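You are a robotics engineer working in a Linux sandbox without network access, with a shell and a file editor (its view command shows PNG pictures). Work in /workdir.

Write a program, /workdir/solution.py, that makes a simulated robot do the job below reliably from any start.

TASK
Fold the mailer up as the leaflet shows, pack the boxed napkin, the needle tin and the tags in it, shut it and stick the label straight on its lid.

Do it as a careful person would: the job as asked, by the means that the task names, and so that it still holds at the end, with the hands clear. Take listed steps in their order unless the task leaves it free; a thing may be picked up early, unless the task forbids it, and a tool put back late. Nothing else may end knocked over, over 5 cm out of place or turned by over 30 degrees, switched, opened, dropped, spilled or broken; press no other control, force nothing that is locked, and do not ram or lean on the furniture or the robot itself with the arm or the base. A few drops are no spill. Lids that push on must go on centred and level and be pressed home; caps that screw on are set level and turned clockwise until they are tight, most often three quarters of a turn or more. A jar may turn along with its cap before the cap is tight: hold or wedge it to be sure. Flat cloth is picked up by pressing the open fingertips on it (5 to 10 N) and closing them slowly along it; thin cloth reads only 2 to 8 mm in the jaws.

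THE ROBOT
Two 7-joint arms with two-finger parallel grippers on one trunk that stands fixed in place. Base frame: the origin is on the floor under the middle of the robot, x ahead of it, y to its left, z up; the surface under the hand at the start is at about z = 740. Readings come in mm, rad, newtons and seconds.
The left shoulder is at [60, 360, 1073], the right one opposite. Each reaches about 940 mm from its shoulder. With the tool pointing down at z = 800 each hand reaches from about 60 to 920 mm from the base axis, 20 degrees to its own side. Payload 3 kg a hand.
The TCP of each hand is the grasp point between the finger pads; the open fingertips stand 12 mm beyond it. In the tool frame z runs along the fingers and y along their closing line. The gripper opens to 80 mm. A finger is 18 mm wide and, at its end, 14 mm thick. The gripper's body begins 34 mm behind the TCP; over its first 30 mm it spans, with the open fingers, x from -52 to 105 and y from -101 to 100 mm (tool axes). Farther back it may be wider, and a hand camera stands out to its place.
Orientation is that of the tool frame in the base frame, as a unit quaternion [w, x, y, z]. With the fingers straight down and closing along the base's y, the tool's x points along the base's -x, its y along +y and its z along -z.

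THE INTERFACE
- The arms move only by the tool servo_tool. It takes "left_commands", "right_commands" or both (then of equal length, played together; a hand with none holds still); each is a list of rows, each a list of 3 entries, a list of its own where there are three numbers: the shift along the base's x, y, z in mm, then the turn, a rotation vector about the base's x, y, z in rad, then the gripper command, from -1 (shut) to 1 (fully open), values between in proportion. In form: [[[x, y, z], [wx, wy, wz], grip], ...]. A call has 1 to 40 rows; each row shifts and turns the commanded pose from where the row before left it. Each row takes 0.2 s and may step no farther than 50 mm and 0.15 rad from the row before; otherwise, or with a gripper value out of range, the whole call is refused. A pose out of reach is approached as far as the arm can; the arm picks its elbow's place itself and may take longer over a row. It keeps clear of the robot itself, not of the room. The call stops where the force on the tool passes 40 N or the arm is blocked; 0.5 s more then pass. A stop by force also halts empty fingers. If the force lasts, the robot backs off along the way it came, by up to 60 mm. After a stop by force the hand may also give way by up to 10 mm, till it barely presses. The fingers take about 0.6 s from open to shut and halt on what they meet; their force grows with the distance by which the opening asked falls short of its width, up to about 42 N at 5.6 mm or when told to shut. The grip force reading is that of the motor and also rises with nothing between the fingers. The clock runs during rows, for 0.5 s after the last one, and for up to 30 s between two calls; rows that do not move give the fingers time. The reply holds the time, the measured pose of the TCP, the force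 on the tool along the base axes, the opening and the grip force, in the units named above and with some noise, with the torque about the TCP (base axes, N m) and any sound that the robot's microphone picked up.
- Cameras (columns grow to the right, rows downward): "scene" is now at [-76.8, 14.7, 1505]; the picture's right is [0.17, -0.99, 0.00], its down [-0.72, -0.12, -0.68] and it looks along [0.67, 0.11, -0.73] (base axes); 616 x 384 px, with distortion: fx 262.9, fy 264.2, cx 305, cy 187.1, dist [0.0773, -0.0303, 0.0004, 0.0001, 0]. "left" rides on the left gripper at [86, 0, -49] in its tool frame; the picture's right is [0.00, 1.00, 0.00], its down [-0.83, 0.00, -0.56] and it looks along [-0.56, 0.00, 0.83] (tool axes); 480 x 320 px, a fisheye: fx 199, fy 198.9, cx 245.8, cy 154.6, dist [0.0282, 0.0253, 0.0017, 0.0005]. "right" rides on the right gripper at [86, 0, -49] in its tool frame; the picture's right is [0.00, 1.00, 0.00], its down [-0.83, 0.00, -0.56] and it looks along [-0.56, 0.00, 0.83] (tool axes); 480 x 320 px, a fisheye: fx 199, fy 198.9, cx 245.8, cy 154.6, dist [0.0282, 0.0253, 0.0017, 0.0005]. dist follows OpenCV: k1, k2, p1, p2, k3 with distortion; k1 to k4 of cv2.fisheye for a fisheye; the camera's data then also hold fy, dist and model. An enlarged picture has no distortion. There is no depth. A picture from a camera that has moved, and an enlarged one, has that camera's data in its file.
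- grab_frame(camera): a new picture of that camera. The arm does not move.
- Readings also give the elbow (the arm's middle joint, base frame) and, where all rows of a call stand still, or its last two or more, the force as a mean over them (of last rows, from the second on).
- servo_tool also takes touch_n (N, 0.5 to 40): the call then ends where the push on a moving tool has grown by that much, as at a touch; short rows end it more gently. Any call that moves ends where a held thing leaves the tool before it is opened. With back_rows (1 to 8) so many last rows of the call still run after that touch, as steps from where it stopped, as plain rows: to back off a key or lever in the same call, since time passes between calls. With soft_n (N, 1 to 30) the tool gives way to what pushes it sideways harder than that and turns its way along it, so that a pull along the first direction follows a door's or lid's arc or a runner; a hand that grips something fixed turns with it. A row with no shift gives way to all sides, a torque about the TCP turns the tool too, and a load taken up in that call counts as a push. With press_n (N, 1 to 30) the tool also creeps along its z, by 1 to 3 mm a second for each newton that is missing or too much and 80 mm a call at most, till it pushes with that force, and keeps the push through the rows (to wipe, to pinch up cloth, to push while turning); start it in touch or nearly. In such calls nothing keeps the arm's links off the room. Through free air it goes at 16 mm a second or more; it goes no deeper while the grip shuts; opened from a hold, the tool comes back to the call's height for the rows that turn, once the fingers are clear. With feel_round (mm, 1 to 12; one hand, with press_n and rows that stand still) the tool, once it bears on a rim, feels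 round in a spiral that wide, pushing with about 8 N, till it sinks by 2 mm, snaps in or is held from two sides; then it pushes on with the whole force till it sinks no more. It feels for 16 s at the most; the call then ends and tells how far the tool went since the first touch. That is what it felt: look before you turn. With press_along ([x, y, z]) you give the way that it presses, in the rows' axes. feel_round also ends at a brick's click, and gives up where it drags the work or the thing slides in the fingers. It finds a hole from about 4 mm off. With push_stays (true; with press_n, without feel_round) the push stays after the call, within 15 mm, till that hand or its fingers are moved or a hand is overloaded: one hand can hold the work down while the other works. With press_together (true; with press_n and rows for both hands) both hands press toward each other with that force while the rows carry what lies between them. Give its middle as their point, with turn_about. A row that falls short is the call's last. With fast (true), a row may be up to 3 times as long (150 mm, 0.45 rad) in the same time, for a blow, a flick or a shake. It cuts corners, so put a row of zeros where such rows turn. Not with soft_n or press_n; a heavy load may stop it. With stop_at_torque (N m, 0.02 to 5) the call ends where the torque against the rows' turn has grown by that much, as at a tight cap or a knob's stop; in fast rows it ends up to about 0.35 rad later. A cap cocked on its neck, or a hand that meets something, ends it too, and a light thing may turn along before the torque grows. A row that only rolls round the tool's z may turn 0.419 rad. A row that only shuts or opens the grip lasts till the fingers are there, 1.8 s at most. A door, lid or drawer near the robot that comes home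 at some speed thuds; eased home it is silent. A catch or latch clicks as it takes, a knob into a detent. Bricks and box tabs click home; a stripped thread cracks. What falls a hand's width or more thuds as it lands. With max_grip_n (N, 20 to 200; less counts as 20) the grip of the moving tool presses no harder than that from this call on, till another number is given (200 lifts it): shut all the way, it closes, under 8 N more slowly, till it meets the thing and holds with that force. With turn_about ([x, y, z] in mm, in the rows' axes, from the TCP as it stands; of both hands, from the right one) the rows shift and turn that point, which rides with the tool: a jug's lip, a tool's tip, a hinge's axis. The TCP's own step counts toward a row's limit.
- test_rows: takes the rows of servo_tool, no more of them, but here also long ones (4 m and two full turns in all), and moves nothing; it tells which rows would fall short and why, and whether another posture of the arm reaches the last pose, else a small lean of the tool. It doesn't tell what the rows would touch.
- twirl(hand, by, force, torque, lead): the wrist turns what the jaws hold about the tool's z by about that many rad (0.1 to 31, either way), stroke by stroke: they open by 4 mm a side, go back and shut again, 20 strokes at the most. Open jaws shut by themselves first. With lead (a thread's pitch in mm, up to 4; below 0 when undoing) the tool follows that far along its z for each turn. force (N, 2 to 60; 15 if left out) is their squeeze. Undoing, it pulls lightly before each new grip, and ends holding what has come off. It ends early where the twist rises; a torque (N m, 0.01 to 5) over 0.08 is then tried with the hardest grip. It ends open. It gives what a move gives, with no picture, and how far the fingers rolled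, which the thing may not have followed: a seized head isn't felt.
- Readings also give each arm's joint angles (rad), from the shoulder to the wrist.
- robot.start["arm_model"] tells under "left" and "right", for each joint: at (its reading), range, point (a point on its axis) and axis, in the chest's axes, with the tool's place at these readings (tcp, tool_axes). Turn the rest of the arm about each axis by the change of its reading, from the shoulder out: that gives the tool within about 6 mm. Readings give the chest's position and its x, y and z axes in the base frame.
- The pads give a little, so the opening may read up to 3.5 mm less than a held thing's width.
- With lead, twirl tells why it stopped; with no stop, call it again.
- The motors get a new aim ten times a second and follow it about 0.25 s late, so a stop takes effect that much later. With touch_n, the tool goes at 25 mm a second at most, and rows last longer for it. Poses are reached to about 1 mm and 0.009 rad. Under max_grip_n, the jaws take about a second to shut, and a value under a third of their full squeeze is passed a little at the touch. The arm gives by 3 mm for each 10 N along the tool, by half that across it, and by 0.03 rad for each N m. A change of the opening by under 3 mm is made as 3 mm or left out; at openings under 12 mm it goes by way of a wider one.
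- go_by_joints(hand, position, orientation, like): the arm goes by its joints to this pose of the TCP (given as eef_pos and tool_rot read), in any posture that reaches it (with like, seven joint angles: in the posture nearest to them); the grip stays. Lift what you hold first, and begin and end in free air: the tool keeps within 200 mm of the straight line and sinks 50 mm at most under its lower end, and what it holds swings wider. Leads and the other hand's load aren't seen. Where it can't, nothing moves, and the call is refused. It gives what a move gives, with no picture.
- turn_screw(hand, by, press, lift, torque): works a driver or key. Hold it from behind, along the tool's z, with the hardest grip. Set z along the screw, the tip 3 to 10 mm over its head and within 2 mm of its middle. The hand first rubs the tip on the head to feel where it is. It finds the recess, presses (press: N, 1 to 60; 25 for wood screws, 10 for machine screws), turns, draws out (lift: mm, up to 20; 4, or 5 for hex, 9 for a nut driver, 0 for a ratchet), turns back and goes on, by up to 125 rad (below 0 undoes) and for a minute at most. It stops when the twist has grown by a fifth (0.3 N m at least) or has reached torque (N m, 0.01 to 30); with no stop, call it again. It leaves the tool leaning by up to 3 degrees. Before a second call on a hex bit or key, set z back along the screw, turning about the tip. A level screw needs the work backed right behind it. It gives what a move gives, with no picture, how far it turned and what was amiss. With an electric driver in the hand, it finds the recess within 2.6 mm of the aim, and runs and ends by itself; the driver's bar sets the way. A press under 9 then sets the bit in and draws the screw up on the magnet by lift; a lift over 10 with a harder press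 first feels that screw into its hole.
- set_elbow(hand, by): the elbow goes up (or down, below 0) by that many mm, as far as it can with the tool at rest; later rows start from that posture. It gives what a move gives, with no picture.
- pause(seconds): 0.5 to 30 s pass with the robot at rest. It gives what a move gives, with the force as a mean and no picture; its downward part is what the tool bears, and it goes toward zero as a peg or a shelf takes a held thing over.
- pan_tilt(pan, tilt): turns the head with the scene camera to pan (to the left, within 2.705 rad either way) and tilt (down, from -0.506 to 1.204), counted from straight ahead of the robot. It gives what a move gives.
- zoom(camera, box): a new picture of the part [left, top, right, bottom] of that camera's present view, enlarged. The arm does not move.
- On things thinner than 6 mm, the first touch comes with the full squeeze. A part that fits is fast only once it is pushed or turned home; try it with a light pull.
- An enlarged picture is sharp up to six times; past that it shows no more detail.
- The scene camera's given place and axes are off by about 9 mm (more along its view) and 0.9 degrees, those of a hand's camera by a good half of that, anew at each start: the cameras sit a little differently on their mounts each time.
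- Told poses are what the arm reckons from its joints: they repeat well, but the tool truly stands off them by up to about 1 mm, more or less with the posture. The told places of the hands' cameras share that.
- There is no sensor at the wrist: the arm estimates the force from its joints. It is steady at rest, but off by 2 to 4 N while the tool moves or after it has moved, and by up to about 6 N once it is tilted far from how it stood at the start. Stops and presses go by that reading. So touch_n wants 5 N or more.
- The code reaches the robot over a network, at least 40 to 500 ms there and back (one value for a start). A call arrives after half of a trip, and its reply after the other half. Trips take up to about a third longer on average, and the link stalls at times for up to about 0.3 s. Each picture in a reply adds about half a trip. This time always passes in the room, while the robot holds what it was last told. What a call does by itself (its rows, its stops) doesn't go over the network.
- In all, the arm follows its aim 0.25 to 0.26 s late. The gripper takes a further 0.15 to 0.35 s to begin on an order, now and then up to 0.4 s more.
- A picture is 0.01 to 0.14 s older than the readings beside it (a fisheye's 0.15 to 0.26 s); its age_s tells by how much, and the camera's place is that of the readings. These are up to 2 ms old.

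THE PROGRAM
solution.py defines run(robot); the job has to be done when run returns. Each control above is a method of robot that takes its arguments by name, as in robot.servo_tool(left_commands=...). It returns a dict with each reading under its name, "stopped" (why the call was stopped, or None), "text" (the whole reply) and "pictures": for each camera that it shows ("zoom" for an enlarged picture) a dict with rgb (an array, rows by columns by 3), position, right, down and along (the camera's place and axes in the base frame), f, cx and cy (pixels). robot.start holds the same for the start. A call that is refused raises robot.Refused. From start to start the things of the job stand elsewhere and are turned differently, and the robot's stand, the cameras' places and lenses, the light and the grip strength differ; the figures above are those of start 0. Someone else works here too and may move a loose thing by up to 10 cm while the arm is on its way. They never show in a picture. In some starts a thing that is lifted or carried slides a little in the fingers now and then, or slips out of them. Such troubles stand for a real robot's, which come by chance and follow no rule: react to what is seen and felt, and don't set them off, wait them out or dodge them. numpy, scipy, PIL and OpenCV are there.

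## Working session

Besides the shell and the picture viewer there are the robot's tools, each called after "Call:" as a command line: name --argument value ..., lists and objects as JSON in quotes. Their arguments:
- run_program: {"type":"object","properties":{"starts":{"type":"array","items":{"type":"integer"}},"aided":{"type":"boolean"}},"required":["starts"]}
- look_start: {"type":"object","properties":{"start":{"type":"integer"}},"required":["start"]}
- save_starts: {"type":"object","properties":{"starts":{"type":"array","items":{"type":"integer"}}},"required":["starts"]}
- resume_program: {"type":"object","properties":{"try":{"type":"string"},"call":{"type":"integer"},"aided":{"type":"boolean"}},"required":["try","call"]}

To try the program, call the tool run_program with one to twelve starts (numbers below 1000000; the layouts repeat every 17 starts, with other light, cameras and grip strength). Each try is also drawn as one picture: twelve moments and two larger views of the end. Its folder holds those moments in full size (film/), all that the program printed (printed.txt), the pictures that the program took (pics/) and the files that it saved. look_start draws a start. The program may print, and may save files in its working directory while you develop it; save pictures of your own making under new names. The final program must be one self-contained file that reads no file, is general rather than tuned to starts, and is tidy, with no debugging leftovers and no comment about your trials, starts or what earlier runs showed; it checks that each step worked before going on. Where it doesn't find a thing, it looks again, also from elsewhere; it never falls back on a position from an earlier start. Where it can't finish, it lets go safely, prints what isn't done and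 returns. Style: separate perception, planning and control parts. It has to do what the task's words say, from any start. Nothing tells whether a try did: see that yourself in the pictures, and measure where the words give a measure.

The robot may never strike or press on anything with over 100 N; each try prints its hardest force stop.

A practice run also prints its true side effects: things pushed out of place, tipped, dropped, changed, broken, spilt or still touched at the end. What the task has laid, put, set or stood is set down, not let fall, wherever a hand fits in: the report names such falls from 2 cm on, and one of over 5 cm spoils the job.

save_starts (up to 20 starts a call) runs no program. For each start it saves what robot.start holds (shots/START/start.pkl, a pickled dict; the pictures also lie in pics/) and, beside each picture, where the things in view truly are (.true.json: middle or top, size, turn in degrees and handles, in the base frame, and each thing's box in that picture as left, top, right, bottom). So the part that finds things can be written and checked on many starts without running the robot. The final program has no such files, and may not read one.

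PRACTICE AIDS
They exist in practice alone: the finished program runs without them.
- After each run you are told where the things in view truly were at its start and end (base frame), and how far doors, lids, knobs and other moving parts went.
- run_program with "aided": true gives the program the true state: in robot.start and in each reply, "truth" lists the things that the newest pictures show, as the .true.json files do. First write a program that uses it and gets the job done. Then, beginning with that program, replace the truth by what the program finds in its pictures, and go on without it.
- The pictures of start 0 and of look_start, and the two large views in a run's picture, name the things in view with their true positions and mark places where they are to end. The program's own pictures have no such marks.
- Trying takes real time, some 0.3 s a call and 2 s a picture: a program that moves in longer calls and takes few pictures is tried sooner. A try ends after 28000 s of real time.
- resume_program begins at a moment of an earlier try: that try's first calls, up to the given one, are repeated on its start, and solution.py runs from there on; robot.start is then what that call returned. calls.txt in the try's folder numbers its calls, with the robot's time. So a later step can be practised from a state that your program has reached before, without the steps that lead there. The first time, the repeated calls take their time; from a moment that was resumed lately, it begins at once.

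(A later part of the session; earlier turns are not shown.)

```bash
cd /workdir && cat src/p8_rest.py src/p9_run.py src/p6_control.py dev.py
```

```text
class Packing:
    """Stacks the items in the open box."""

    def __init__(self, bench):
        self.bench, self.motion = bench, bench.motion
        self.grip, self.pose, self.carried = None, None, set()

    def place_box(self):
        self.bench.find_label()
        self.bench.bring(box_task(self.bench.planner.label_grip()))

    def _descend(self, name, pose):
        """Bring the right hand down to a pose at an item, unless that has moved."""
        bench, motion = self.bench, self.motion
        bench.hover({"right": pose}, bench.things[name].frame)
        if bench.still_there(name):
            motion.go({"right": pose.raised(28)}, step=25)
            if bench.still_there(name):
                motion.go({"right": [pose.raised(24), pose]}, step=8)
                return True
        return False

    def _shift(self, name, shift):
        bench, motion = self.bench, self.motion
        if not self._descend(name, shift.start):
            return
        if shift.gripped:
            item = resting(bench.things[name]._replace(frame=shift.goal), bench.things["board"])
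            sink = bench.things[name].bottom - item.bottom
            motion.grip("right", 0)
            motion.go({"right": [pose.opened(0).raised(4 + max(-sink, 0)) for pose in (shift.start, shift.end)]},
                      step=12)
            motion.go({"right": shift.end.opened(0).raised(1 - sink)}, step=3)
            motion.grip("right", motion.width("right") + 14)
        else:
            motion.go({"right": shift.end}, step=6)
            motion.go({"right": shift.end.shifted(*6 * unit(shift.start.position - shift.end.position))})
        bench.things[name] = bench.things[name]._replace(frame=shift.goal)

    def _holding(self):
        return abs(self.motion.width("right") - self.grip.span) < 6

    def _take(self, name):
        """Grip an item, after moving it to a better spot if need be."""
        bench = self.bench
        for _ in range(7):
            bench.search(name)
            picker = Picker(bench.planner, name, bench.mailer)
            grip, cost = picker.grip()
            shift = picker.shift() if cost > 0.8 else None
            if shift and shift.cost < cost:
                self._shift(name, shift)
            elif self._descend(name, grip.around()):
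                self.motion.grip("right", 0)
                self.grip, self.pose = grip, grip.in_box(list(ITEMS).index(name), picker.turned(grip))
                if not self._holding():
                    raise Trouble(f"the fingers missed the {name}")
                bench.pick()
                self.carried.add(name)
                return
        raise Trouble(f"the {name} cannot be got at")

    def _centred(self, name):
        """The pose that sets a long item down in the middle of the box, by how it shows in the fingers."""
        bottom = self.motion.where("right")[2] - self.grip.DEPTH
        expected = Block(self.bench.mailer, *ITEMS[name], bottom, bottom + ITEM_HEIGHT)
        block, score = find_block(self.bench.eyes.views("right"), name, expected, span=25, turns=15)
        if score < FOUND or block.frame.offset(expected.frame, 60) < 6:
            return self.pose
        return block.frame.local(expected.frame.place(self.pose))

    def _set_in(self, name):
        bench, motion, long = self.bench, self.motion, self.grip.item.length > 80
        bench.approach({"right": self.pose}, 80 - hand_points(self.pose)[:, 2].min())
        pose = self._centred(name) if long else self.pose
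        motion.go({"right": [pose.raised(54), pose.raised(10)]}, step=10)
        motion.go({"right": pose}, step=3)
        motion.grip("right", self.grip.span + (4.5 if long else 8))
        bench.source = None
        if long:
            motion.grip("right", self.grip.span - 12)

    def _in_box(self, name):
        """Does the item show inside the box, on the stack or beside it?"""
        bench = self.bench
        bench.hover({"right": touching((0, 0, TRAVEL_HEIGHT), self.pose.axes)})
        views = bench.eyes.views("right")
        bottom = Mailer.CARD + list(ITEMS).index(name) * ITEM_HEIGHT
        block, score = find_block(views, name, Block(bench.mailer, *ITEMS[name], bottom, bottom + ITEM_HEIGHT), 50, 90)
        return score > FOUND and np.all(np.abs(bench.mailer.to_local(block.corners())[:, :2]) < (86, 56))

    def _stow(self, name):
        bench = self.bench
        if bench.source and not self._holding():
            bench.source = None
        if not bench.source and name in self.carried and self._in_box(name):
            del bench.things[name]
            return
        if not bench.source:
            self._take(name)
        try:
            self._set_in(name)
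        finally:
            below = Frame(*self.motion.measured("right").position[:2], 0.0)
            bench.things[name] = bench.things[name]._replace(frame=below)
        if not self._in_box(name):
            raise Trouble(f"the {name} does not show in the box")
        del bench.things[name]

    def napkin(self):
        self._stow("boxed napkin")

    def needle_tin(self):
        self._stow("needle tin")

    def tags(self):
        self._stow("tags")


class Finishing:
    """Shuts the box and labels it."""

    def __init__(self, bench):
        self.bench, self.motion, self.grip = bench, bench.motion, None

    def lid(self):
        """Fold the lid over once, to tire its crease, and then steer the tuck flap in behind the front wall."""
        bench, motion = self.bench, self.motion
        bench.bring(box_task(bench.planner.label_grip()))
        bench.approach({"left": LID_LIFTING[0], "right": WALL_HOLD}, 10)
        bench.bear_down("right", WALL_HOLD)
        motion.go({"left": LID_LIFTING}, step=4)
        motion.go({"left": LID_FOLDING}, step=9)
        motion.go({"left": LID_RETURN}, step=12)
        motion.go({"left": LID_TUCKING}, step=3)
        motion.go({"left": [on_lid(112), on_lid(72)]}, step=3)
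        motion.go({"left": on_lid(63)}, step=1)
        motion.pause(3)
        motion.go({"left": on_lid(83)}, step=2)
        motion.rise(["left"], 110, step=10)
        bench.folds.update({"lid": 90, "left wing": 90, "right wing": 90})
        bench.hover({"left": touching((-190, 0, TRAVEL_HEIGHT), tool(-90))})
        if bench.likeliest(bench.eyes.views("left"), "lid", (90, 65, 40, 10, -88)) != 90:
            raise Trouble("the lid has not stayed shut")
        bench.folds["tuck"] = 90
        bench.fixed.update(("lid", "tuck", "left wing", "right wing"))
        bench.see("left")

    def _swing(self, poses):
        """Take the right hand to the first pose, in a posture from which it can reach them all."""
        posture, _ = self.bench.planner.posture("right", [self.motion.frame.place(pose) for pose in poses])
        if posture is None:
            raise Trouble("the arm cannot hold the label that way")
        self.motion.swing("right", poses[0], posture)

    def _take_label(self):
        bench, motion = self.bench, self.motion
        bench.find_label()
        grip, label = bench.planner.label_grip(), bench.things["label"].frame
        bench.hover({"right": touching((0, 0, TRAVEL_HEIGHT), tool(-90 - label.yaw), 36)}, label)
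        if not bench.still_there("label"):
            raise Trouble("the label has moved")
        motion.rise(["right"], 220)
        self._swing(grip.taking())
        motion.go({"right": grip.taking()[:2]}, step=20)
        motion.go({"right": grip.taking()[2]}, step=5)
        motion.go({"right": [grip.at_feeder(0, 6, width) for width in (30, 24, 18, 12, 6, 0, 0, 0, 0)]})
        motion.go({"right": grip.at_feeder(4, 25)}, step=3)
        bench.pick()
        motion.go({"right": [grip.at_feeder(10, 50), grip.at_feeder(10, 70)]}, step=5)
        motion.go({"right": grip.taking()[3]}, step=15)
        self.grip = grip

    def _line_up(self):
        """Hold the label over its place, and see with the left hand how it sits in the fingers."""
        bench, motion = self.bench, self.motion
        motion.frame = bench.mailer
        motion.rise(["right"], 160)
        self._swing(self.grip.laying())
        motion.go({"right": self.grip.held(20)}, step=15)
        motion.swing("left", LABEL_WATCH)
        for _ in range(3):
            offset = bench.see(*HANDS)
            motion.go({"right": self.grip.held(20), "left": LABEL_WATCH}, step=10)
            if offset < 8:
                break
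        middle, axes = self.grip.held_plane(20)
        view = bench.eyes.views("left")[0].onto(bench.mailer.to_base(middle), bench.mailer.axes @ axes)
        label, score = find_block([view], "label", Block(BASE, LABEL_WIDTH, LABEL_LENGTH, 0, 0), span=15, turns=25)
        if score < FOUND:
            bench.source = None
            raise Trouble("the label is not in the fingers")
        if abs(label.frame.yaw) > 1.5 or np.hypot(*label.frame[:2]) > 4:
            self.grip = self.grip.slipped(label.frame)

    def lay_label(self):
        bench, motion = self.bench, self.motion
        if not bench.source:
            self._take_label()
        self._line_up()
        grip = self.grip
        waiting = grip.pin(20).drawn_back(90)
        motion.swing("left", waiting)
        motion.go({"right": [grip.held(20), *grip.landing()]}, step=3)
        motion.go({"left": grip.pin(8)}, step=15)
        motion.go({"left": grip.pin(-4)}, step=1.5)
        motion.go({"right": [grip.loosed(width) for width in (6, 12, 12, 12)]})
        bench.source = None
        motion.go({"right": grip.loosed(12, 33)}, step=2)
        motion.go({"left": [grip.pin(10), waiting]}, step=10)
        motion.go({"right": grip.loosed(12, 55).raised(90)}, step=10)

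    def _see_label(self):
        """Where the label lies on the lid."""
        expected = Block(self.bench.mailer.moved(*LABEL_PLACE[:2]), LABEL_WIDTH, LABEL_LENGTH, LID_TOP - 2, LID_TOP - 2)
        label, score = find_block(self.bench.eyes.views("left"), "label", expected, span=30, turns=30)
        if score < FOUND:
            raise Trouble("the label does not show on the lid")
        return label.frame

    def press_label(self):
        bench, motion = self.bench, self.motion
        bench.approach({"left": touching(LABEL_PLACE + (0, 28, 0), tool(), 0.0)}, 35)
        motion.frame = self._see_label()
        motion.go({"left": dabs()[0]}, step=10)
        motion.go({"left": dabs()}, step=2)
        motion.rise(["left"], 130)
        if abs(self._see_label().yaw - bench.mailer.yaw) > 5:
            print("The label is not straight.")


class Step(NamedTuple):
    """A step of the job, and for each panel that it folds the stages from folded to not folded."""

    name: str
    action: object
    stages: dict = {}


def steps(bench):
    folding, packing, finishing = Folding(bench), Packing(bench), Finishing(bench)

    def flaps(*panels):
        return {panel: (CREASES[panel].rest, 40, 0) for panel in panels}

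    def ears(hand):
        return {f"{hand} {end} ear": (92, 35, -25) for end in ("front", "back")}

    def side(hand):
        return {hand + " outer": (89.5, 50, 0), hand + " top": (89.5, 45, 0)}

    return [
        Step("find the things", bench.survey),
        Step("crease the left inner wall", folding.left_inner_wall, flaps("left inner")),
        Step("crease the right inner wall", folding.right_inner_wall, flaps("right inner")),
        Step("fold the lid's wings", folding.wings, flaps("right wing", "left wing")),
        Step("fold the tuck flap", folding.tuck_flap, flaps("tuck")),
        Step("raise the front and back walls", folding.front_and_back,
             {**flaps("front"), "back": (82, 60, 40, 20, 0), "lid": (-88, -65, -45, -20, 0)}),
        Step("fold the right ears in", folding.right_ears, ears("right")),
        Step("fold the left ears in", folding.left_ears, ears("left")),
        Step("lock the left wall", folding.left_side, side("left")),
        Step("lock the right wall", folding.right_side, side("right")),
        Step("set the box ready", packing.place_box),
        Step("pack the boxed napkin", packing.napkin),
        Step("pack the needle tin", packing.needle_tin),
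        Step("pack the tags", packing.tags),
        Step("shut the lid", finishing.lid, {"lid": (90, 65, 40, 10, -30, -88)}),
        Step("lay the label on the lid", finishing.lay_label),
        Step("press the label on", finishing.press_label)]


def perform(bench, step, attempts=4):
    """Do a step and check it. After a mishap, get clear, look again and repeat it. Tells whether it is done."""
    for attempt in range(attempts):
        try:
            if attempt:
                bench.withdraw()
            if attempt and step.stages:
                bench.reassess(step.stages)
            step.action()
            if step.stages:
                bench.confirm(step.stages)
            return True
        except Trouble as trouble:
            print(f"Trying to {step.name}: {trouble}.")
    return False


def leave(bench):
    """End with empty hands, clear of everything."""
    for _ in range(3):
        try:
            bench.withdraw()
            if bench.source:
                bench.put_back()
            bench.hover({}, BASE)
            return
        except Trouble as trouble:
            print(f"Trying to get the hands clear: {trouble}.")


def run(robot):
    bench = Bench(robot)
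    remaining = steps(bench)
    while remaining and perform(bench, remaining[0]):
        remaining.pop(0)
    leave(bench)
    print("Not done: " + "; ".join(step.name for step in remaining) + "." if remaining else "The job is done.")


# =============================================================================
# Control: moving the hands
# =============================================================================


class Motion:
    """Moves the hands through poses given in a work frame."""

    def __init__(self, robot):
        self.robot, self.state, self.frame = robot, robot.start, BASE
        self.arms = {hand: Arm(robot.start, hand) for hand in HANDS}
        self.aims = {hand: self.measured(hand).opened(min(80.0, self.width(hand))) for hand in HANDS}
        self.clicks = 0

    def call(self, control, **arguments):
        try:
            reply = getattr(self.robot, control)(**arguments)
        except self.robot.Refused as refusal:
            raise Trouble(f"{control} was refused: {refusal}") from None
        if "left_eef_pos" in reply:
            self.state = reply
        self.clicks += len(re.findall(r"heard:.*click", reply["text"]))
        return reply

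    def measured(self, hand):
        w, x, y, z = self.state[hand + "_tool_rot"]
        return Pose(np.array(self.state[hand + "_eef_pos"], float), Rotation.from_quat([x, y, z, w]).as_matrix())

    def width(self, hand):
        return self.state[hand + "_grip_width"]

    def joints(self, hand):
        return np.array(self.state[hand + "_joint angles"])

    def force(self, hand):
        return np.array(self.state[hand + "_ft_force"]) @ self.frame.axes

    def aim(self, hand):
        return self.frame.local(self.aims[hand])

    def lag(self, hand):
        """How far the hand is pushed off its aim."""
        return (self.measured(hand).position - self.aims[hand].position) @ self.frame.axes

    def where(self, hand, part=TIP):
        pose = self.frame.local(self.measured(hand))
        return pose.position + pose.axes @ part

    def pause(self, seconds):
        self.call("pause", seconds=seconds)

    def _restart(self, hands=HANDS):
        """After a stop, the rows go on from where the hands are."""
        for hand in hands:
            self.aims[hand] = self.measured(hand).opened(self.aims[hand].width)

    def _rows(self, goals, step, turn_step):
        """A pose for each row and hand, with the hands passing their goals in step."""
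        rows = {hand: [self.aims[hand]] for hand in goals}
        for index in range(max(map(len, goals.values()))):
            legs = {}
            for hand, poses in goals.items():
                start, end = rows[hand][-1], poses[min(index, len(poses) - 1)]
                legs[hand] = (start, end.position - start.position,
                              Rotation.from_matrix(end.axes @ start.axes.T).as_rotvec(),
                              0.0 if end.width is None else end.width - start.width)
            count = 1 + int(max(max(np.linalg.norm(shift) / step, np.linalg.norm(twist) / turn_step)
                                for _, shift, twist, _ in legs.values()) - 1e-6)
            for hand, (start, shift, twist, opening) in legs.items():
                rows[hand] += [Pose(start.position + share * shift, turn(np.degrees(twist), share) @ start.axes,
                                    start.width + share * opening) for share in np.arange(1, count + 1) / count]
        return {hand: poses[1:] for hand, poses in rows.items()}

    def _play(self, rows, **options):
        commands = {}
        for hand, poses in rows.items():
            commands[hand + "_commands"] = [
                [(end.position - start.position).tolist(),
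                 Rotation.from_matrix(end.axes @ start.axes.T).as_rotvec().tolist(),
                 float(np.clip(end.width / 40 - 1, -1, 1))] for start, end in zip([self.aims[hand]] + poses, poses)]
        reply = self.call("servo_tool", **commands, **options)
        self.aims.update({hand: poses[-1] for hand, poses in rows.items()})
        if reply["stopped"]:
            self._restart()
        return reply

    def go(self, moves, step=40.0, turn_step=0.14, slack=16.0):
        """Move each hand through its pose or poses, at up to step mm a row. A brief jolt is passed slowly."""
        rows = self._rows({hand: [self.frame.place(pose) for pose in (poses if isinstance(poses, list) else [poses])]
                           for hand, poses in moves.items()}, step, turn_step)
        done, retries = 0, 2
        while done < min(map(len, rows.values())):
            before = dict(self.aims)
            reply = self._play({hand: poses[done:done + 40] for hand, poses in rows.items()})
            if "out of reach" in reply["text"]:
                self._restart(moves)
                raise Trouble("a pose was out of reach")
            if not reply["stopped"]:
                done += 40
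                continue
            row = re.search(r"stopped in row (\d+)", reply["text"])
            done += max(0, int(row[1]) - 2) if row else 0
            before.update({hand: poses[done] for hand, poses in rows.items()})
            for hand in rows:
                self.aims[hand] = self.aims[hand].opened(before[hand].width)
            if not (retries and row) or "blocked" in reply["stopped"] or not self._creep(before, moves):
                raise Trouble(f"a move was stopped: {reply['stopped']}")
            retries -= 1
        if any(np.linalg.norm(self.lag(hand)) > slack for hand in moves):
            raise Trouble("a hand was held back")

    def _creep(self, poses, moving):
        """After a stop, ease the hands back to their poses, a holding hand first."""
        for hand in sorted(HANDS, key=lambda hand: hand in moving):
            if np.linalg.norm(poses[hand].position - self.aims[hand].position) < 25:
                if self._play({hand: self._rows({hand: [poses[hand]]}, 1.2, 0.14)[hand][:40]})["stopped"]:
                    return False
        return True

    def grip(self, hand, width):
        """Open or shut the fingers where they are, and wait for them."""
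        self.go({hand: [self.aim(hand).opened(width)] * 4}, slack=np.inf)

    def rise(self, hands, height, step=25.0):
        """Lift the hands straight up until no part of them is lower than the height."""
        lifts = {hand: height - hand_points(self.aim(hand))[:, 2].min() for hand in hands}
        moves = {hand: [self.aim(hand).raised(min(lift, 15)), self.aim(hand).raised(lift)]
                 for hand, lift in lifts.items() if lift > 2}
        if moves:
            self.go(moves, step=step)

    def swing(self, hand, pose, posture=None, splits=2):
        """Go to a pose in free air by the joints, in parts if there is no direct way."""
        arm, goal = self.arms[hand], self.frame.place(pose)
        x, y, z, w = Rotation.from_matrix(goal.axes).as_quat()
        like = arm.posture(goal) if posture is None else posture
        try:
            reply = self.call("go_by_joints", hand=hand, position=goal.position.tolist(), orientation=[w, x, y, z],
                              like=like.tolist())
        except Trouble:
            if not splits:
                raise
            middle = (like + self.joints(hand)) / 2
            halfway = Pose((self.aims[hand].position + goal.position) / 2, arm.forward(middle)[0].axes).raised(40)
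            self.swing(hand, self.frame.local(halfway), middle, splits - 1)
            self.swing(hand, pose, like, splits - 1)
            return
        self.aims[hand] = goal.opened(self.aims[hand].width)
        if reply["stopped"]:
            self._restart()
            raise Trouble(f"a swing was stopped: {reply['stopped']}")
import pickle, os, sys, traceback, json, time
np.set_printoptions(precision=1, suppress=True, linewidth=200)
CFG=json.load(open('/workdir/cfg.json'))
NAMES={'front':'mailer front wall','back':'mailer back wall','lid':'mailer lid','tuck':'mailer tuck flap'}
for s_ in HANDS:
    for a_,b_ in (('outer','outer wall'),('top','wall top'),('inner','inner wall'),('front ear','front ear'),('back ear','back ear'),('wing','lid wing')): NAMES[f'{s_} {a_}']=f'mailer {s_} {b_}'
SHORT=lambda n:''.join(w[0] for w in n.split()) if ' ' in n else n[0].upper()
T={}; FRESH=set(); LOG=open('log.txt','w'); PICS=[]
def log(*a): print(*a,file=LOG,flush=True)
def both(*a): print(*a,flush=True); log(*a)
def I(v): return '('+','.join('%d'%round(x) for x in v)+')'
def caller():
    for f in traceback.extract_stack()[::-1][2:]:
        if f.filename.endswith('solution.py') and f.name not in('go','grip','_play','call','_creep','rise','views','pause','<listcomp>','swing'): return f'{f.name}:{f.lineno}'
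def angles(all_=False): return ' '.join(f"{SHORT(k)}{T[n]['now']:.0f}" for k,n in NAMES.items() if n in T and (all_ or not B or len(B[0].fixed)<12 or k in('lid','tuck','left wing','right wing')) and (all_ or n in FRESH) and abs(T[n]['now'])>1.5)
_call=Motion.call
def call(self,control,**kw):
    r=_call(self,control,**kw)
    if 'pictures' in r and r['pictures']: PICS.append((control,kw,r['pictures'],r.get('truth'),r.get('time')))
    if r.get('truth') is not None: FRESH.clear()
    for t in r.get('truth') or []: T[t['name']]=t; FRESH.add(t['name'])
    if control=='go_by_joints': log('  swing',caller(),kw['hand'][0],'t%.0f'%r['time'],I(kw['position']),np.array(r[kw['hand']+'_joint angles']))
    if control not in('grab_frame','zoom'):
        extra=[l[:150] for l in r['text'].split('\n') if not l.startswith(('time','left_','right_','chest','head pan','left joints allow','right joints allow','stops so far'))]
        if extra: log('   !',caller(),extra)
        if r['stopped']: log('   STOP',caller(),r['stopped'][:70])
    return r
Motion.call=call
_go=Motion.go
def go(self,moves,*a,**k):
    try: return _go(self,moves,*a,**k)
    finally: log(f"  {caller():22s} t{self.state['time']:.0f}",*[f"{h[0]} at{I(self.where(h))} lag{I((self.measured(h).position-self.aims[h].position)@self.frame.axes)} F{I(self.force(h))} w{self.width(h):.0f}" for h in moves],'|',angles()+(things(B[0]) if B else ''))
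B=[]
Motion.go=go
_fit=fit_mailer
def fit_mailer(views,frame,folds,loose=None,**k):
    s=_fit(views,frame,folds,loose,**k); e=''
    if 'mailer' in T: m=T['mailer']; e='err%s yaw%.1f'%(s.frame.to_local(m['centre'])[:2],wrap(m['yaw']-s.frame.yaw))+('' if 'mailer' in FRESH else '(old)')
    log('  SEE',caller(),len(views),I(s.frame),'sup',s.support,'mis %.2f'%s.misfit,e,' '.join(f"{SHORT(n)}{s.folds[n]:.0f}/{T[NAMES[n]]['now']:.0f}" for n in loose or {} if NAMES[n] in FRESH))
    return s
_fb=find_block
def find_block(views,name,block,*a,**k):
    t0=time.time(); b,sc=_fb(views,name,block,*a,**k); e=''
    if name in T: m=T[name]; e='err%s yaw%.1f z%.0f'%(b.frame.to_local(m['centre'])[:2],wrap(m['yaw']-b.frame.yaw,180),m['centre'][2]-740)+('' if name in FRESH else '(old)')
    log('  FIND',caller(),name,I(b.frame),'score %.2f'%sc,e,'%.1fs'%(time.time()-t0)); return b,sc
def things(b):
    out=''
    for n in (*ITEMS,'label'):
        if n in T and b.mailer:
            m=T[n]; p=b.mailer.to_local(m['centre'])
            if np.hypot(*p[:2])<160: out+=f" {n[-6:]}{I(p)}y{wrap(m['yaw']-T['mailer']['yaw'],180):.1f}"+(f"t{m['tilt']:.0f}" if m.get('tilt',0)>2 else '')
    return out
def key(st): return '/workdir/state/n_%.1f_%.0f_%.0f.pkl'%(st['time'],*[np.sum(st[h+'_eef_pos'])/3 for h in HANDS])
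SAVED=('mailer','folds','seen_folds','things')
def save(b,name):
    b.motion.pause(0.5); room=b.planner.room.__dict__
    plain=lambda v:('B',tuple(v.frame),*v[1:]) if isinstance(v,Block) else ('F',*v) if isinstance(v,Frame) else {k:plain(x) for k,x in v.items()} if isinstance(v,dict) else v
    pickle.dump((name,{k:plain(v) for k,v in b.__dict__.items() if k not in('motion','eyes','planner','source')},room,{k:(c.gains,c.errors) for k,c in b.eyes.cameras.items()},b.eyes.scene.picture,{h:tuple(p) for h,p in b.motion.aims.items()},T),open(key(b.motion.state),'wb'))
def nearest(st):
    import glob
    me=np.array([st['time'],*[np.sum(st[h+'_eef_pos'])/3 for h in HANDS]])
    def d(f): return np.abs((np.array([float(v) for v in os.path.basename(f)[2:-4].split('_')[:3]])-me)*(0.15,1,1)).sum()
    f=min(glob.glob('/workdir/state/n_*.pkl'),key=d); log('state',f,d(f)); return f
def load(robot):
    name,d,room,cams,scene,aims,t=pickle.load(open(nearest(robot.start),'rb')); T.update(t)
    rich=lambda v:Block(Frame(*v[1]),*v[2:]) if isinstance(v,tuple) and v[:1]==('B',) else Frame(*v[1:]) if isinstance(v,tuple) and v[:1]==('F',) else {k:rich(x) for k,x in v.items()} if isinstance(v,dict) else v
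    robot.start['pictures']={k:scene for k in cams}; robot.start.setdefault('arm_model',pickle.load(open('/workdir/shots/0/start.pkl','rb'))['arm_model'])
    b=Bench(robot); b.__dict__.update({k:rich(v) for k,v in d.items()}); R=Room.__new__(Room); R.__dict__.update(room); b.planner=Planner(b.motion.arms,R,b.things)
    if name=='right_side' and not b.fixed:
        L=['front','back']+[f'{h} {p}' for h in HANDS for p in ('outer','top','inner','front ear','back ear')]; b.folds.update(dict.fromkeys(L,89.5)); b.fixed.update(L)
    for k,c in b.eyes.cameras.items(): c.gains,c.errors=cams[k]
    b.eyes.scene=View(b.eyes.cameras['scene'],scene); b.motion.aims={h:Pose(*p) for h,p in aims.items()}; b.motion.frame=b.mailer
    return b,name
_T=Trouble.__init__
def tinit(self,*a):
    _T(self,*a); log('  TROUBLE',a,[f'{f.name}:{f.lineno}' for f in traceback.extract_stack()[:-1] if f.filename.endswith('solution.py')][-6:],angles(True))
Trouble.__init__=tinit
_lk=Bench.likeliest
def lk(self,views,panel,angs):
    r=_lk(self,views,panel,angs); sc=[int(agreement(views,self.mailer,{**self.folds,panel:a})) for a in angs]
    log('  LIKE',caller(),panel,r,'true %.0f'%T.get(NAMES[panel],{}).get('now',-999),dict(zip(angs,[v-max(sc) for v in sc]))); return r
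Bench.likeliest=lk
def run(robot):
    b,done=load(robot) if robot.start['time']>0 else (Bench(robot),None)
    B.append(b); S=steps(b); names=[s.action.__name__ for s in S]; t0=time.time(); line=[]
    try:
        for step in S[names.index(done)+1 if done else 0:]:
            n=step.action.__name__; log('==== begin',n)
            if not perform(b,step,CFG.get('attempts',4)): both('FAILED',n); break
            save(b,n); log('==',n,'t%.1f'%b.motion.state['time'],'r%.0f'%(time.time()-t0),I(b.mailer),angles(),things(b))
            if n==CFG.get('stop'): break
        if n!=CFG.get('stop'): leave(b)
    finally:
        if b.mailer: b.eyes.enlarged(b.mailer.to_base((0,40,30)),200); both('end r%.0f'%(time.time()-t0),angles(True),things(b))
        pickle.dump((PICS,{k:(c.gains,c.errors) for k,c in b.eyes.cameras.items()}),open('pics.pkl','wb'))
```

```bash
cd /workdir && for r in 089_start0 089_start10; do echo $r; grep -E "^== |TROUBLE|STOP|LIKE" runs/$r/log.txt | cut -c1-260; done
```

```text
089_start0
== survey t47.1 r44 (512,306,-132)  
  LIKE _lift:1751 left inner 75 true 61 {0: -10317, 75: 0}
  LIKE confirm:1611 left inner 90 true 91 {90: 0, 0: -4168}
== left_inner_wall t144.8 r161 (486,210,-93) lt6 li91 
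  LIKE _lift:1751 right inner 75 true 64 {0: -10171, 75: 0}
  LIKE confirm:1611 right inner 90 true 91 {90: 0, 0: -4844}
== right_inner_wall t208.1 r233 (489,209,-93) li91 rt5 ri91 
  LIKE _lift:1751 right wing 75 true 74 {0: -6152, 75: 0}
  LIKE _lift:1751 left wing 75 true 75 {0: -5733, 75: 0}
  LIKE confirm:1611 right wing 95 true 104 {95: 0, 0: -2906}
  LIKE confirm:1611 left wing 95 true 102 {95: 0, 0: -2771}
== wings t317.2 r344 (487,212,-93) li91 lw102 ri91 rw104 
  LIKE _lift:1751 tuck 75 true 77 {0: -15612, 75: 0}
  LIKE confirm:1611 tuck 67 true 67 {67: 0, 0: -7078}
== tuck_flap t413.9 r436 (480,196,-36) T67 li90 lw102 ri87 rw103 
  LIKE _lift:1751 front 75 true 72 {0: -26758, 75: 0}
  LIKE confirm:1611 front 88 true 90 {88: 0, 0: -11715}
  LIKE confirm:1611 back 82 true 81 {82: 0, 0: -15145}
  LIKE confirm:1611 lid -88 true -90 {-88: 0, 0: -21936}
== front_and_back t560.7 r629 (518,222,-35) F90 B81 L-90 T67 li90 lfe-18 lbe-14 lw90 rw103 
  LIKE confirm:1611 right front ear 92 true 97 {92: 0, -25: -203}
  LIKE confirm:1611 right back ear 92 true 89 {92: 0, -25: -1228}
== right_ears t656.6 r758 (508,206,-63) F72 B68 lt4 li86 lfe-18 lbe-10 ri87 rfe97 rbe89 
  LIKE confirm:1611 left front ear 92 true 91 {92: 0, -25: -423}
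  LIKE confirm:1611 left back ear 92 true 88 {92: 0, -25: -1167}
== left_ears t748.0 r866 (503,233,-105) F74 B66 li86 lfe91 lbe88 rt2 ri88 rfe97 rbe89 
   STOP _side:1919 stopped in row 9 (left hand): the held thing left the tool; the comman
   STOP _press_tab:1889 stopped in row 15 (left hand): the held thing left the tool; the comma
  LIKE confirm:1611 left outer 55 true 51 {89.5: -3575, 55: 0}
  TROUBLE ('the left outer is not folded',) ['perform:2220', 'left_side:1934', '_side:1930', 'confirm:1612'] F90 B77 L-85 T66 lo51 lt40 li62 lfe89 lbe88 lw93 rt2 ri88 rfe97 rbe89 rw89
  LIKE reassess:1624 left outer 50 true 51 {89.5: -2346, 50: 0, 0: -2439}
  LIKE reassess:1624 left top 45 true 40 {89.5: -211, 45: 0, 0: -577}
  LIKE reassess:1624 left outer 50 true 51 {89.5: -3119, 50: 0, 0: -2724}
  LIKE reassess:1624 left top 45 true 40 {89.5: -332, 45: 0, 0: -310}
   STOP _side:1919 stopped in row 8 (left hand): the held thing left the tool; the comman
  LIKE confirm:1611 left outer 89.5 true 90 {89.5: 0, 55: -3132}
  LIKE confirm:1611 left outer 89.5 true 90 {89.5: 0, 0: -3199}
  LIKE confirm:1611 left top 0 true 93 {89.5: -309, 0: 0}
  TROUBLE ('the left top is not folded',) ['perform:2222', 'confirm:1612'] F90 B89 L-90 T66 lo90 lt93 li86 lfe90 lbe89 lw93 rt2 ri87 rfe97 rbe89 rw90
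  LIKE reassess:1624 left outer 89.5 true 90 {89.5: 0, 50: -3069, 0: -4557}
  LIKE reassess:1624 left top 89.5 true 93 {89.5: 0, 45: 0, 0: -75}
  LIKE reassess:1624 left outer 89.5 true 90 {89.5: 0, 50: -3069, 0: -4557}
  LIKE reassess:1624 left top 89.5 true 93 {89.5: 0, 45: 0, 0: -75}
  LIKE confirm:1611 left outer 89.5 true 90 {89.5: 0, 55: -4342}
  LIKE confirm:1611 left outer 89.5 true 90 {89.5: 0, 0: -4760}
  LIKE confirm:1611 left top 89.5 true 92 {89.5: 0, 0: -116}
== left_side t1122.5 r1452 (505,217,-91) F91 L-88 lo90 lt92 li87 lfe90 lbe89 lw92 rfe97 rbe89 
   STOP _side:1919 stopped in row 9 (right hand): the held thing left the tool; the comma
  LIKE confirm:1611 right outer 89.5 true 90 {89.5: 0, 55: -4585}
  LIKE confirm:1611 right outer 89.5 true 90 {89.5: 0, 0: -4982}
  LIKE confirm:1611 right top 89.5 true 93 {89.5: 0, 0: -12}
== right_side t1214.7 r1653 (505,219,-92) rw91 
== place_box t1250.2 r1700 (540,200,-65)  
== napkin t1330.6 r1795 (538,202,-66) L-86 lw92 rw91  napkin(2,0,11)y0.0
  TROUBLE ('the needle tin does not show in the box',) ['perform:2220', 'needle_tin:2053', '_stow:2046'] F89 B89 L-86 T66 lo90 lt91 li88 lfe89 lbe89 lw92 ro90 rt92 ri87 rfe89 rbe89 rw91
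   STOP _descend:1956 stopped in row 6 (right hand): the force on the tool passed its limit 
   STOP _descend:1956 stopped in row 2 (right hand): the force on the tool passed its limit 
   STOP _descend:1956 stopped in row 2 (right hand): the force on the tool passed its limit 
  TROUBLE ('a move was stopped: stopped in row 2 (right hand): the force on the tool passed its limit at 47 N (the readings are from after the stop); the commanded pose is now the measured one',) ['perform:2220', 'needle_tin:2053', '_stow:2039', '_take:1992', 
  TROUBLE ('a pose was out of reach',) ['needle_tin:2053', '_stow:2039', '_take:1991', '_shift:1964', '_descend:1956', 'go:1366'] F89 B89 L-86 T66 lo90 lt95 li84 lfe89 lbe89 lw92 ro90 rt92 ri87 rfe89 rbe89 rw91
  TROUBLE ('a pose was out of reach',) ['perform:2217', 'withdraw:1668', 'let_go:1659', 'go:1366'] F89 B89 L-86 T66 lo90 lt95 li84 lfe89 lbe89 lw92 ro90 rt92 ri87 rfe89 rbe89 rw91
089_start10
== survey t39.8 r40 (453,135,-85)  
  LIKE _lift:1751 left inner 75 true 51 {0: -10319, 75: 0}
  LIKE confirm:1611 left inner 90 true 88 {90: 0, 0: -4288}
== left_inner_wall t121.4 r146 (489,204,-90) lt12 li88 
   STOP _lift:1745 stopped in row 3 (left hand): the force on the tool passed its limit a
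  LIKE _lift:1751 right inner 75 true 43 {0: -9705, 75: 0}
  LIKE confirm:1611 right inner 90 true 28 {90: 0, 0: -4617}
== right_inner_wall t183.3 r222 (488,202,-90) li88 rt74 ri28 
  LIKE _lift:1751 right wing 75 true 74 {0: -5476, 75: 0}
  LIKE _lift:1751 left wing 75 true 75 {0: -5739, 75: 0}
  LIKE confirm:1611 right wing 95 true 104 {95: 0, 0: -2891}
  LIKE confirm:1611 left wing 95 true 103 {95: 0, 0: -2950}
== wings t305.9 r349 (467,216,-93) li81 lw103 ri28 rw104 
   STOP _lift:1747 stopped in row 2 (right hand): the force on the tool passed its limit 
  LIKE _lift:1751 tuck 75 true 77 {0: -16254, 75: 0}
  LIKE confirm:1611 tuck 67 true 67 {67: 0, 0: -7605}
== tuck_flap t396.1 r442 (484,188,-35) T67 li81 lw102 ri24 rw103 
  LIKE _lift:1751 front 75 true 76 {0: -26145, 75: 0}
  LIKE confirm:1611 front 88 true 91 {88: 0, 0: -12317}
  LIKE confirm:1611 back 82 true 79 {82: 0, 0: -14309}
  LIKE confirm:1611 lid -88 true -90 {-88: 0, 0: -25040}
== front_and_back t506.7 r605 (484,189,-35) F91 B79 L-90 T67 li81 lfe-22 lbe-9 lw90 rfe-22 rw103 
  LIKE confirm:1611 right front ear 92 true 102 {92: 0, -25: -448}
  LIKE confirm:1611 right back ear 92 true 81 {92: 0, -25: -990}
== right_ears t597.3 r743 (505,206,-64) F73 B68 lt7 li82 lfe-21 lbe-9 ri24 rfe102 rbe81 
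  LIKE confirm:1611 left front ear 92 true 95 {92: 0, -25: -386}
  LIKE confirm:1611 left back ear 92 true 88 {92: 0, -25: -1144}
== left_ears t681.2 r844 (504,224,-105) F73 li82 lfe95 lbe88 rt61 ri28 rfe102 rbe81 
   STOP _side:1922 stopped in row 15 (left hand): the held thing left the tool; the comma
   STOP _press_tab:1889 stopped in row 14 (left hand): the held thing left the tool; the comma
   STOP _press_tab:1889 stopped in row 5 (left hand): the held thing left the tool; the comman
   STOP _press_tab:1894 stopped in row 7 (left hand): the held thing left the tool; the comman
  LIKE confirm:1611 left outer 55 true 51 {89.5: -3658, 55: 0}
  TROUBLE ('the left outer is not folded',) ['perform:2220', 'left_side:1934', '_side:1930', 'confirm:1612'] F91 B75 L-81 T66 lo51 lt40 li63 lfe89 lbe88 lw91 rt61 ri28 rfe101 rbe80 rw89
  LIKE reassess:1624 left outer 50 true 51 {89.5: -2750, 50: 0, 0: -2697}
  LIKE reassess:1624 left top 45 true 40 {89.5: -312, 45: 0, 0: -604}
  LIKE reassess:1624 left outer 50 true 51 {89.5: -3454, 50: 0, 0: -3060}
  LIKE reassess:1624 left top 45 true 40 {89.5: -435, 45: 0, 0: -342}
   STOP _press_tab:1889 stopped in row 14 (left hand): the held thing left the tool; the comma
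   STOP _press_tab:1889 stopped in row 4 (left hand): the held thing left the tool; the comman
  LIKE confirm:1611 left outer 89.5 true 90 {89.5: 0, 55: -4217}
  LIKE confirm:1611 left outer 89.5 true 90 {89.5: 0, 0: -4201}
  LIKE confirm:1611 left top 0 true 93 {89.5: -12, 0: 0}
  TROUBLE ('the left top is not folded',) ['perform:2222', 'confirm:1612'] F90 B88 L-90 T66 lo90 lt93 li86 lfe90 lbe89 lw91 rt61 ri28 rfe101 rbe80 rw90
  LIKE reassess:1624 left outer 89.5 true 90 {89.5: 0, 50: -3446, 0: -5001}
  LIKE reassess:1624 left top 89.5 true 93 {89.5: 0, 45: 0, 0: -74}
  LIKE reassess:1624 left outer 89.5 true 90 {89.5: 0, 50: -3450, 0: -5005}
  LIKE reassess:1624 left top 89.5 true 93 {89.5: 0, 45: 0, 0: -74}
  LIKE confirm:1611 left outer 89.5 true 90 {89.5: 0, 55: -4396}
  LIKE confirm:1611 left outer 89.5 true 90 {89.5: 0, 0: -4920}
  LIKE confirm:1611 left top 0 true 92 {89.5: -99, 0: 0}
  TROUBLE ('the left top is not folded',) ['perform:2222', 'confirm:1612'] F91 B88 L-90 T66 lo90 lt92 li88 lfe90 lbe89 lw90 rt61 ri28 rfe101 rbe80 rw90
  LIKE reassess:1624 left outer 89.5 true 90 {89.5: 0, 50: -3430, 0: -4977}
  LIKE reassess:1624 left top 45 true 92 {89.5: -1, 45: 0, 0: -59}
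  LIKE reassess:1624 left outer 89.5 true 90 {89.5: 0, 50: -3684, 0: -5593}
  LIKE reassess:1624 left top 45 true 92 {89.5: -1, 45: 0, 0: -51}
  LIKE confirm:1611 left outer 89.5 true 90 {89.5: 0, 55: -4389}
  LIKE confirm:1611 left outer 89.5 true 90 {89.5: 0, 0: -4942}
  LIKE confirm:1611 left top 0 true 92 {89.5: -109, 0: 0}
  TROUBLE ('the left top is not folded',) ['perform:2222', 'confirm:1612'] F91 B88 L-88 T66 lo90 lt92 li87 lfe90 lbe89 lw93 rt61 ri27 rfe101 rbe80 rw90
```

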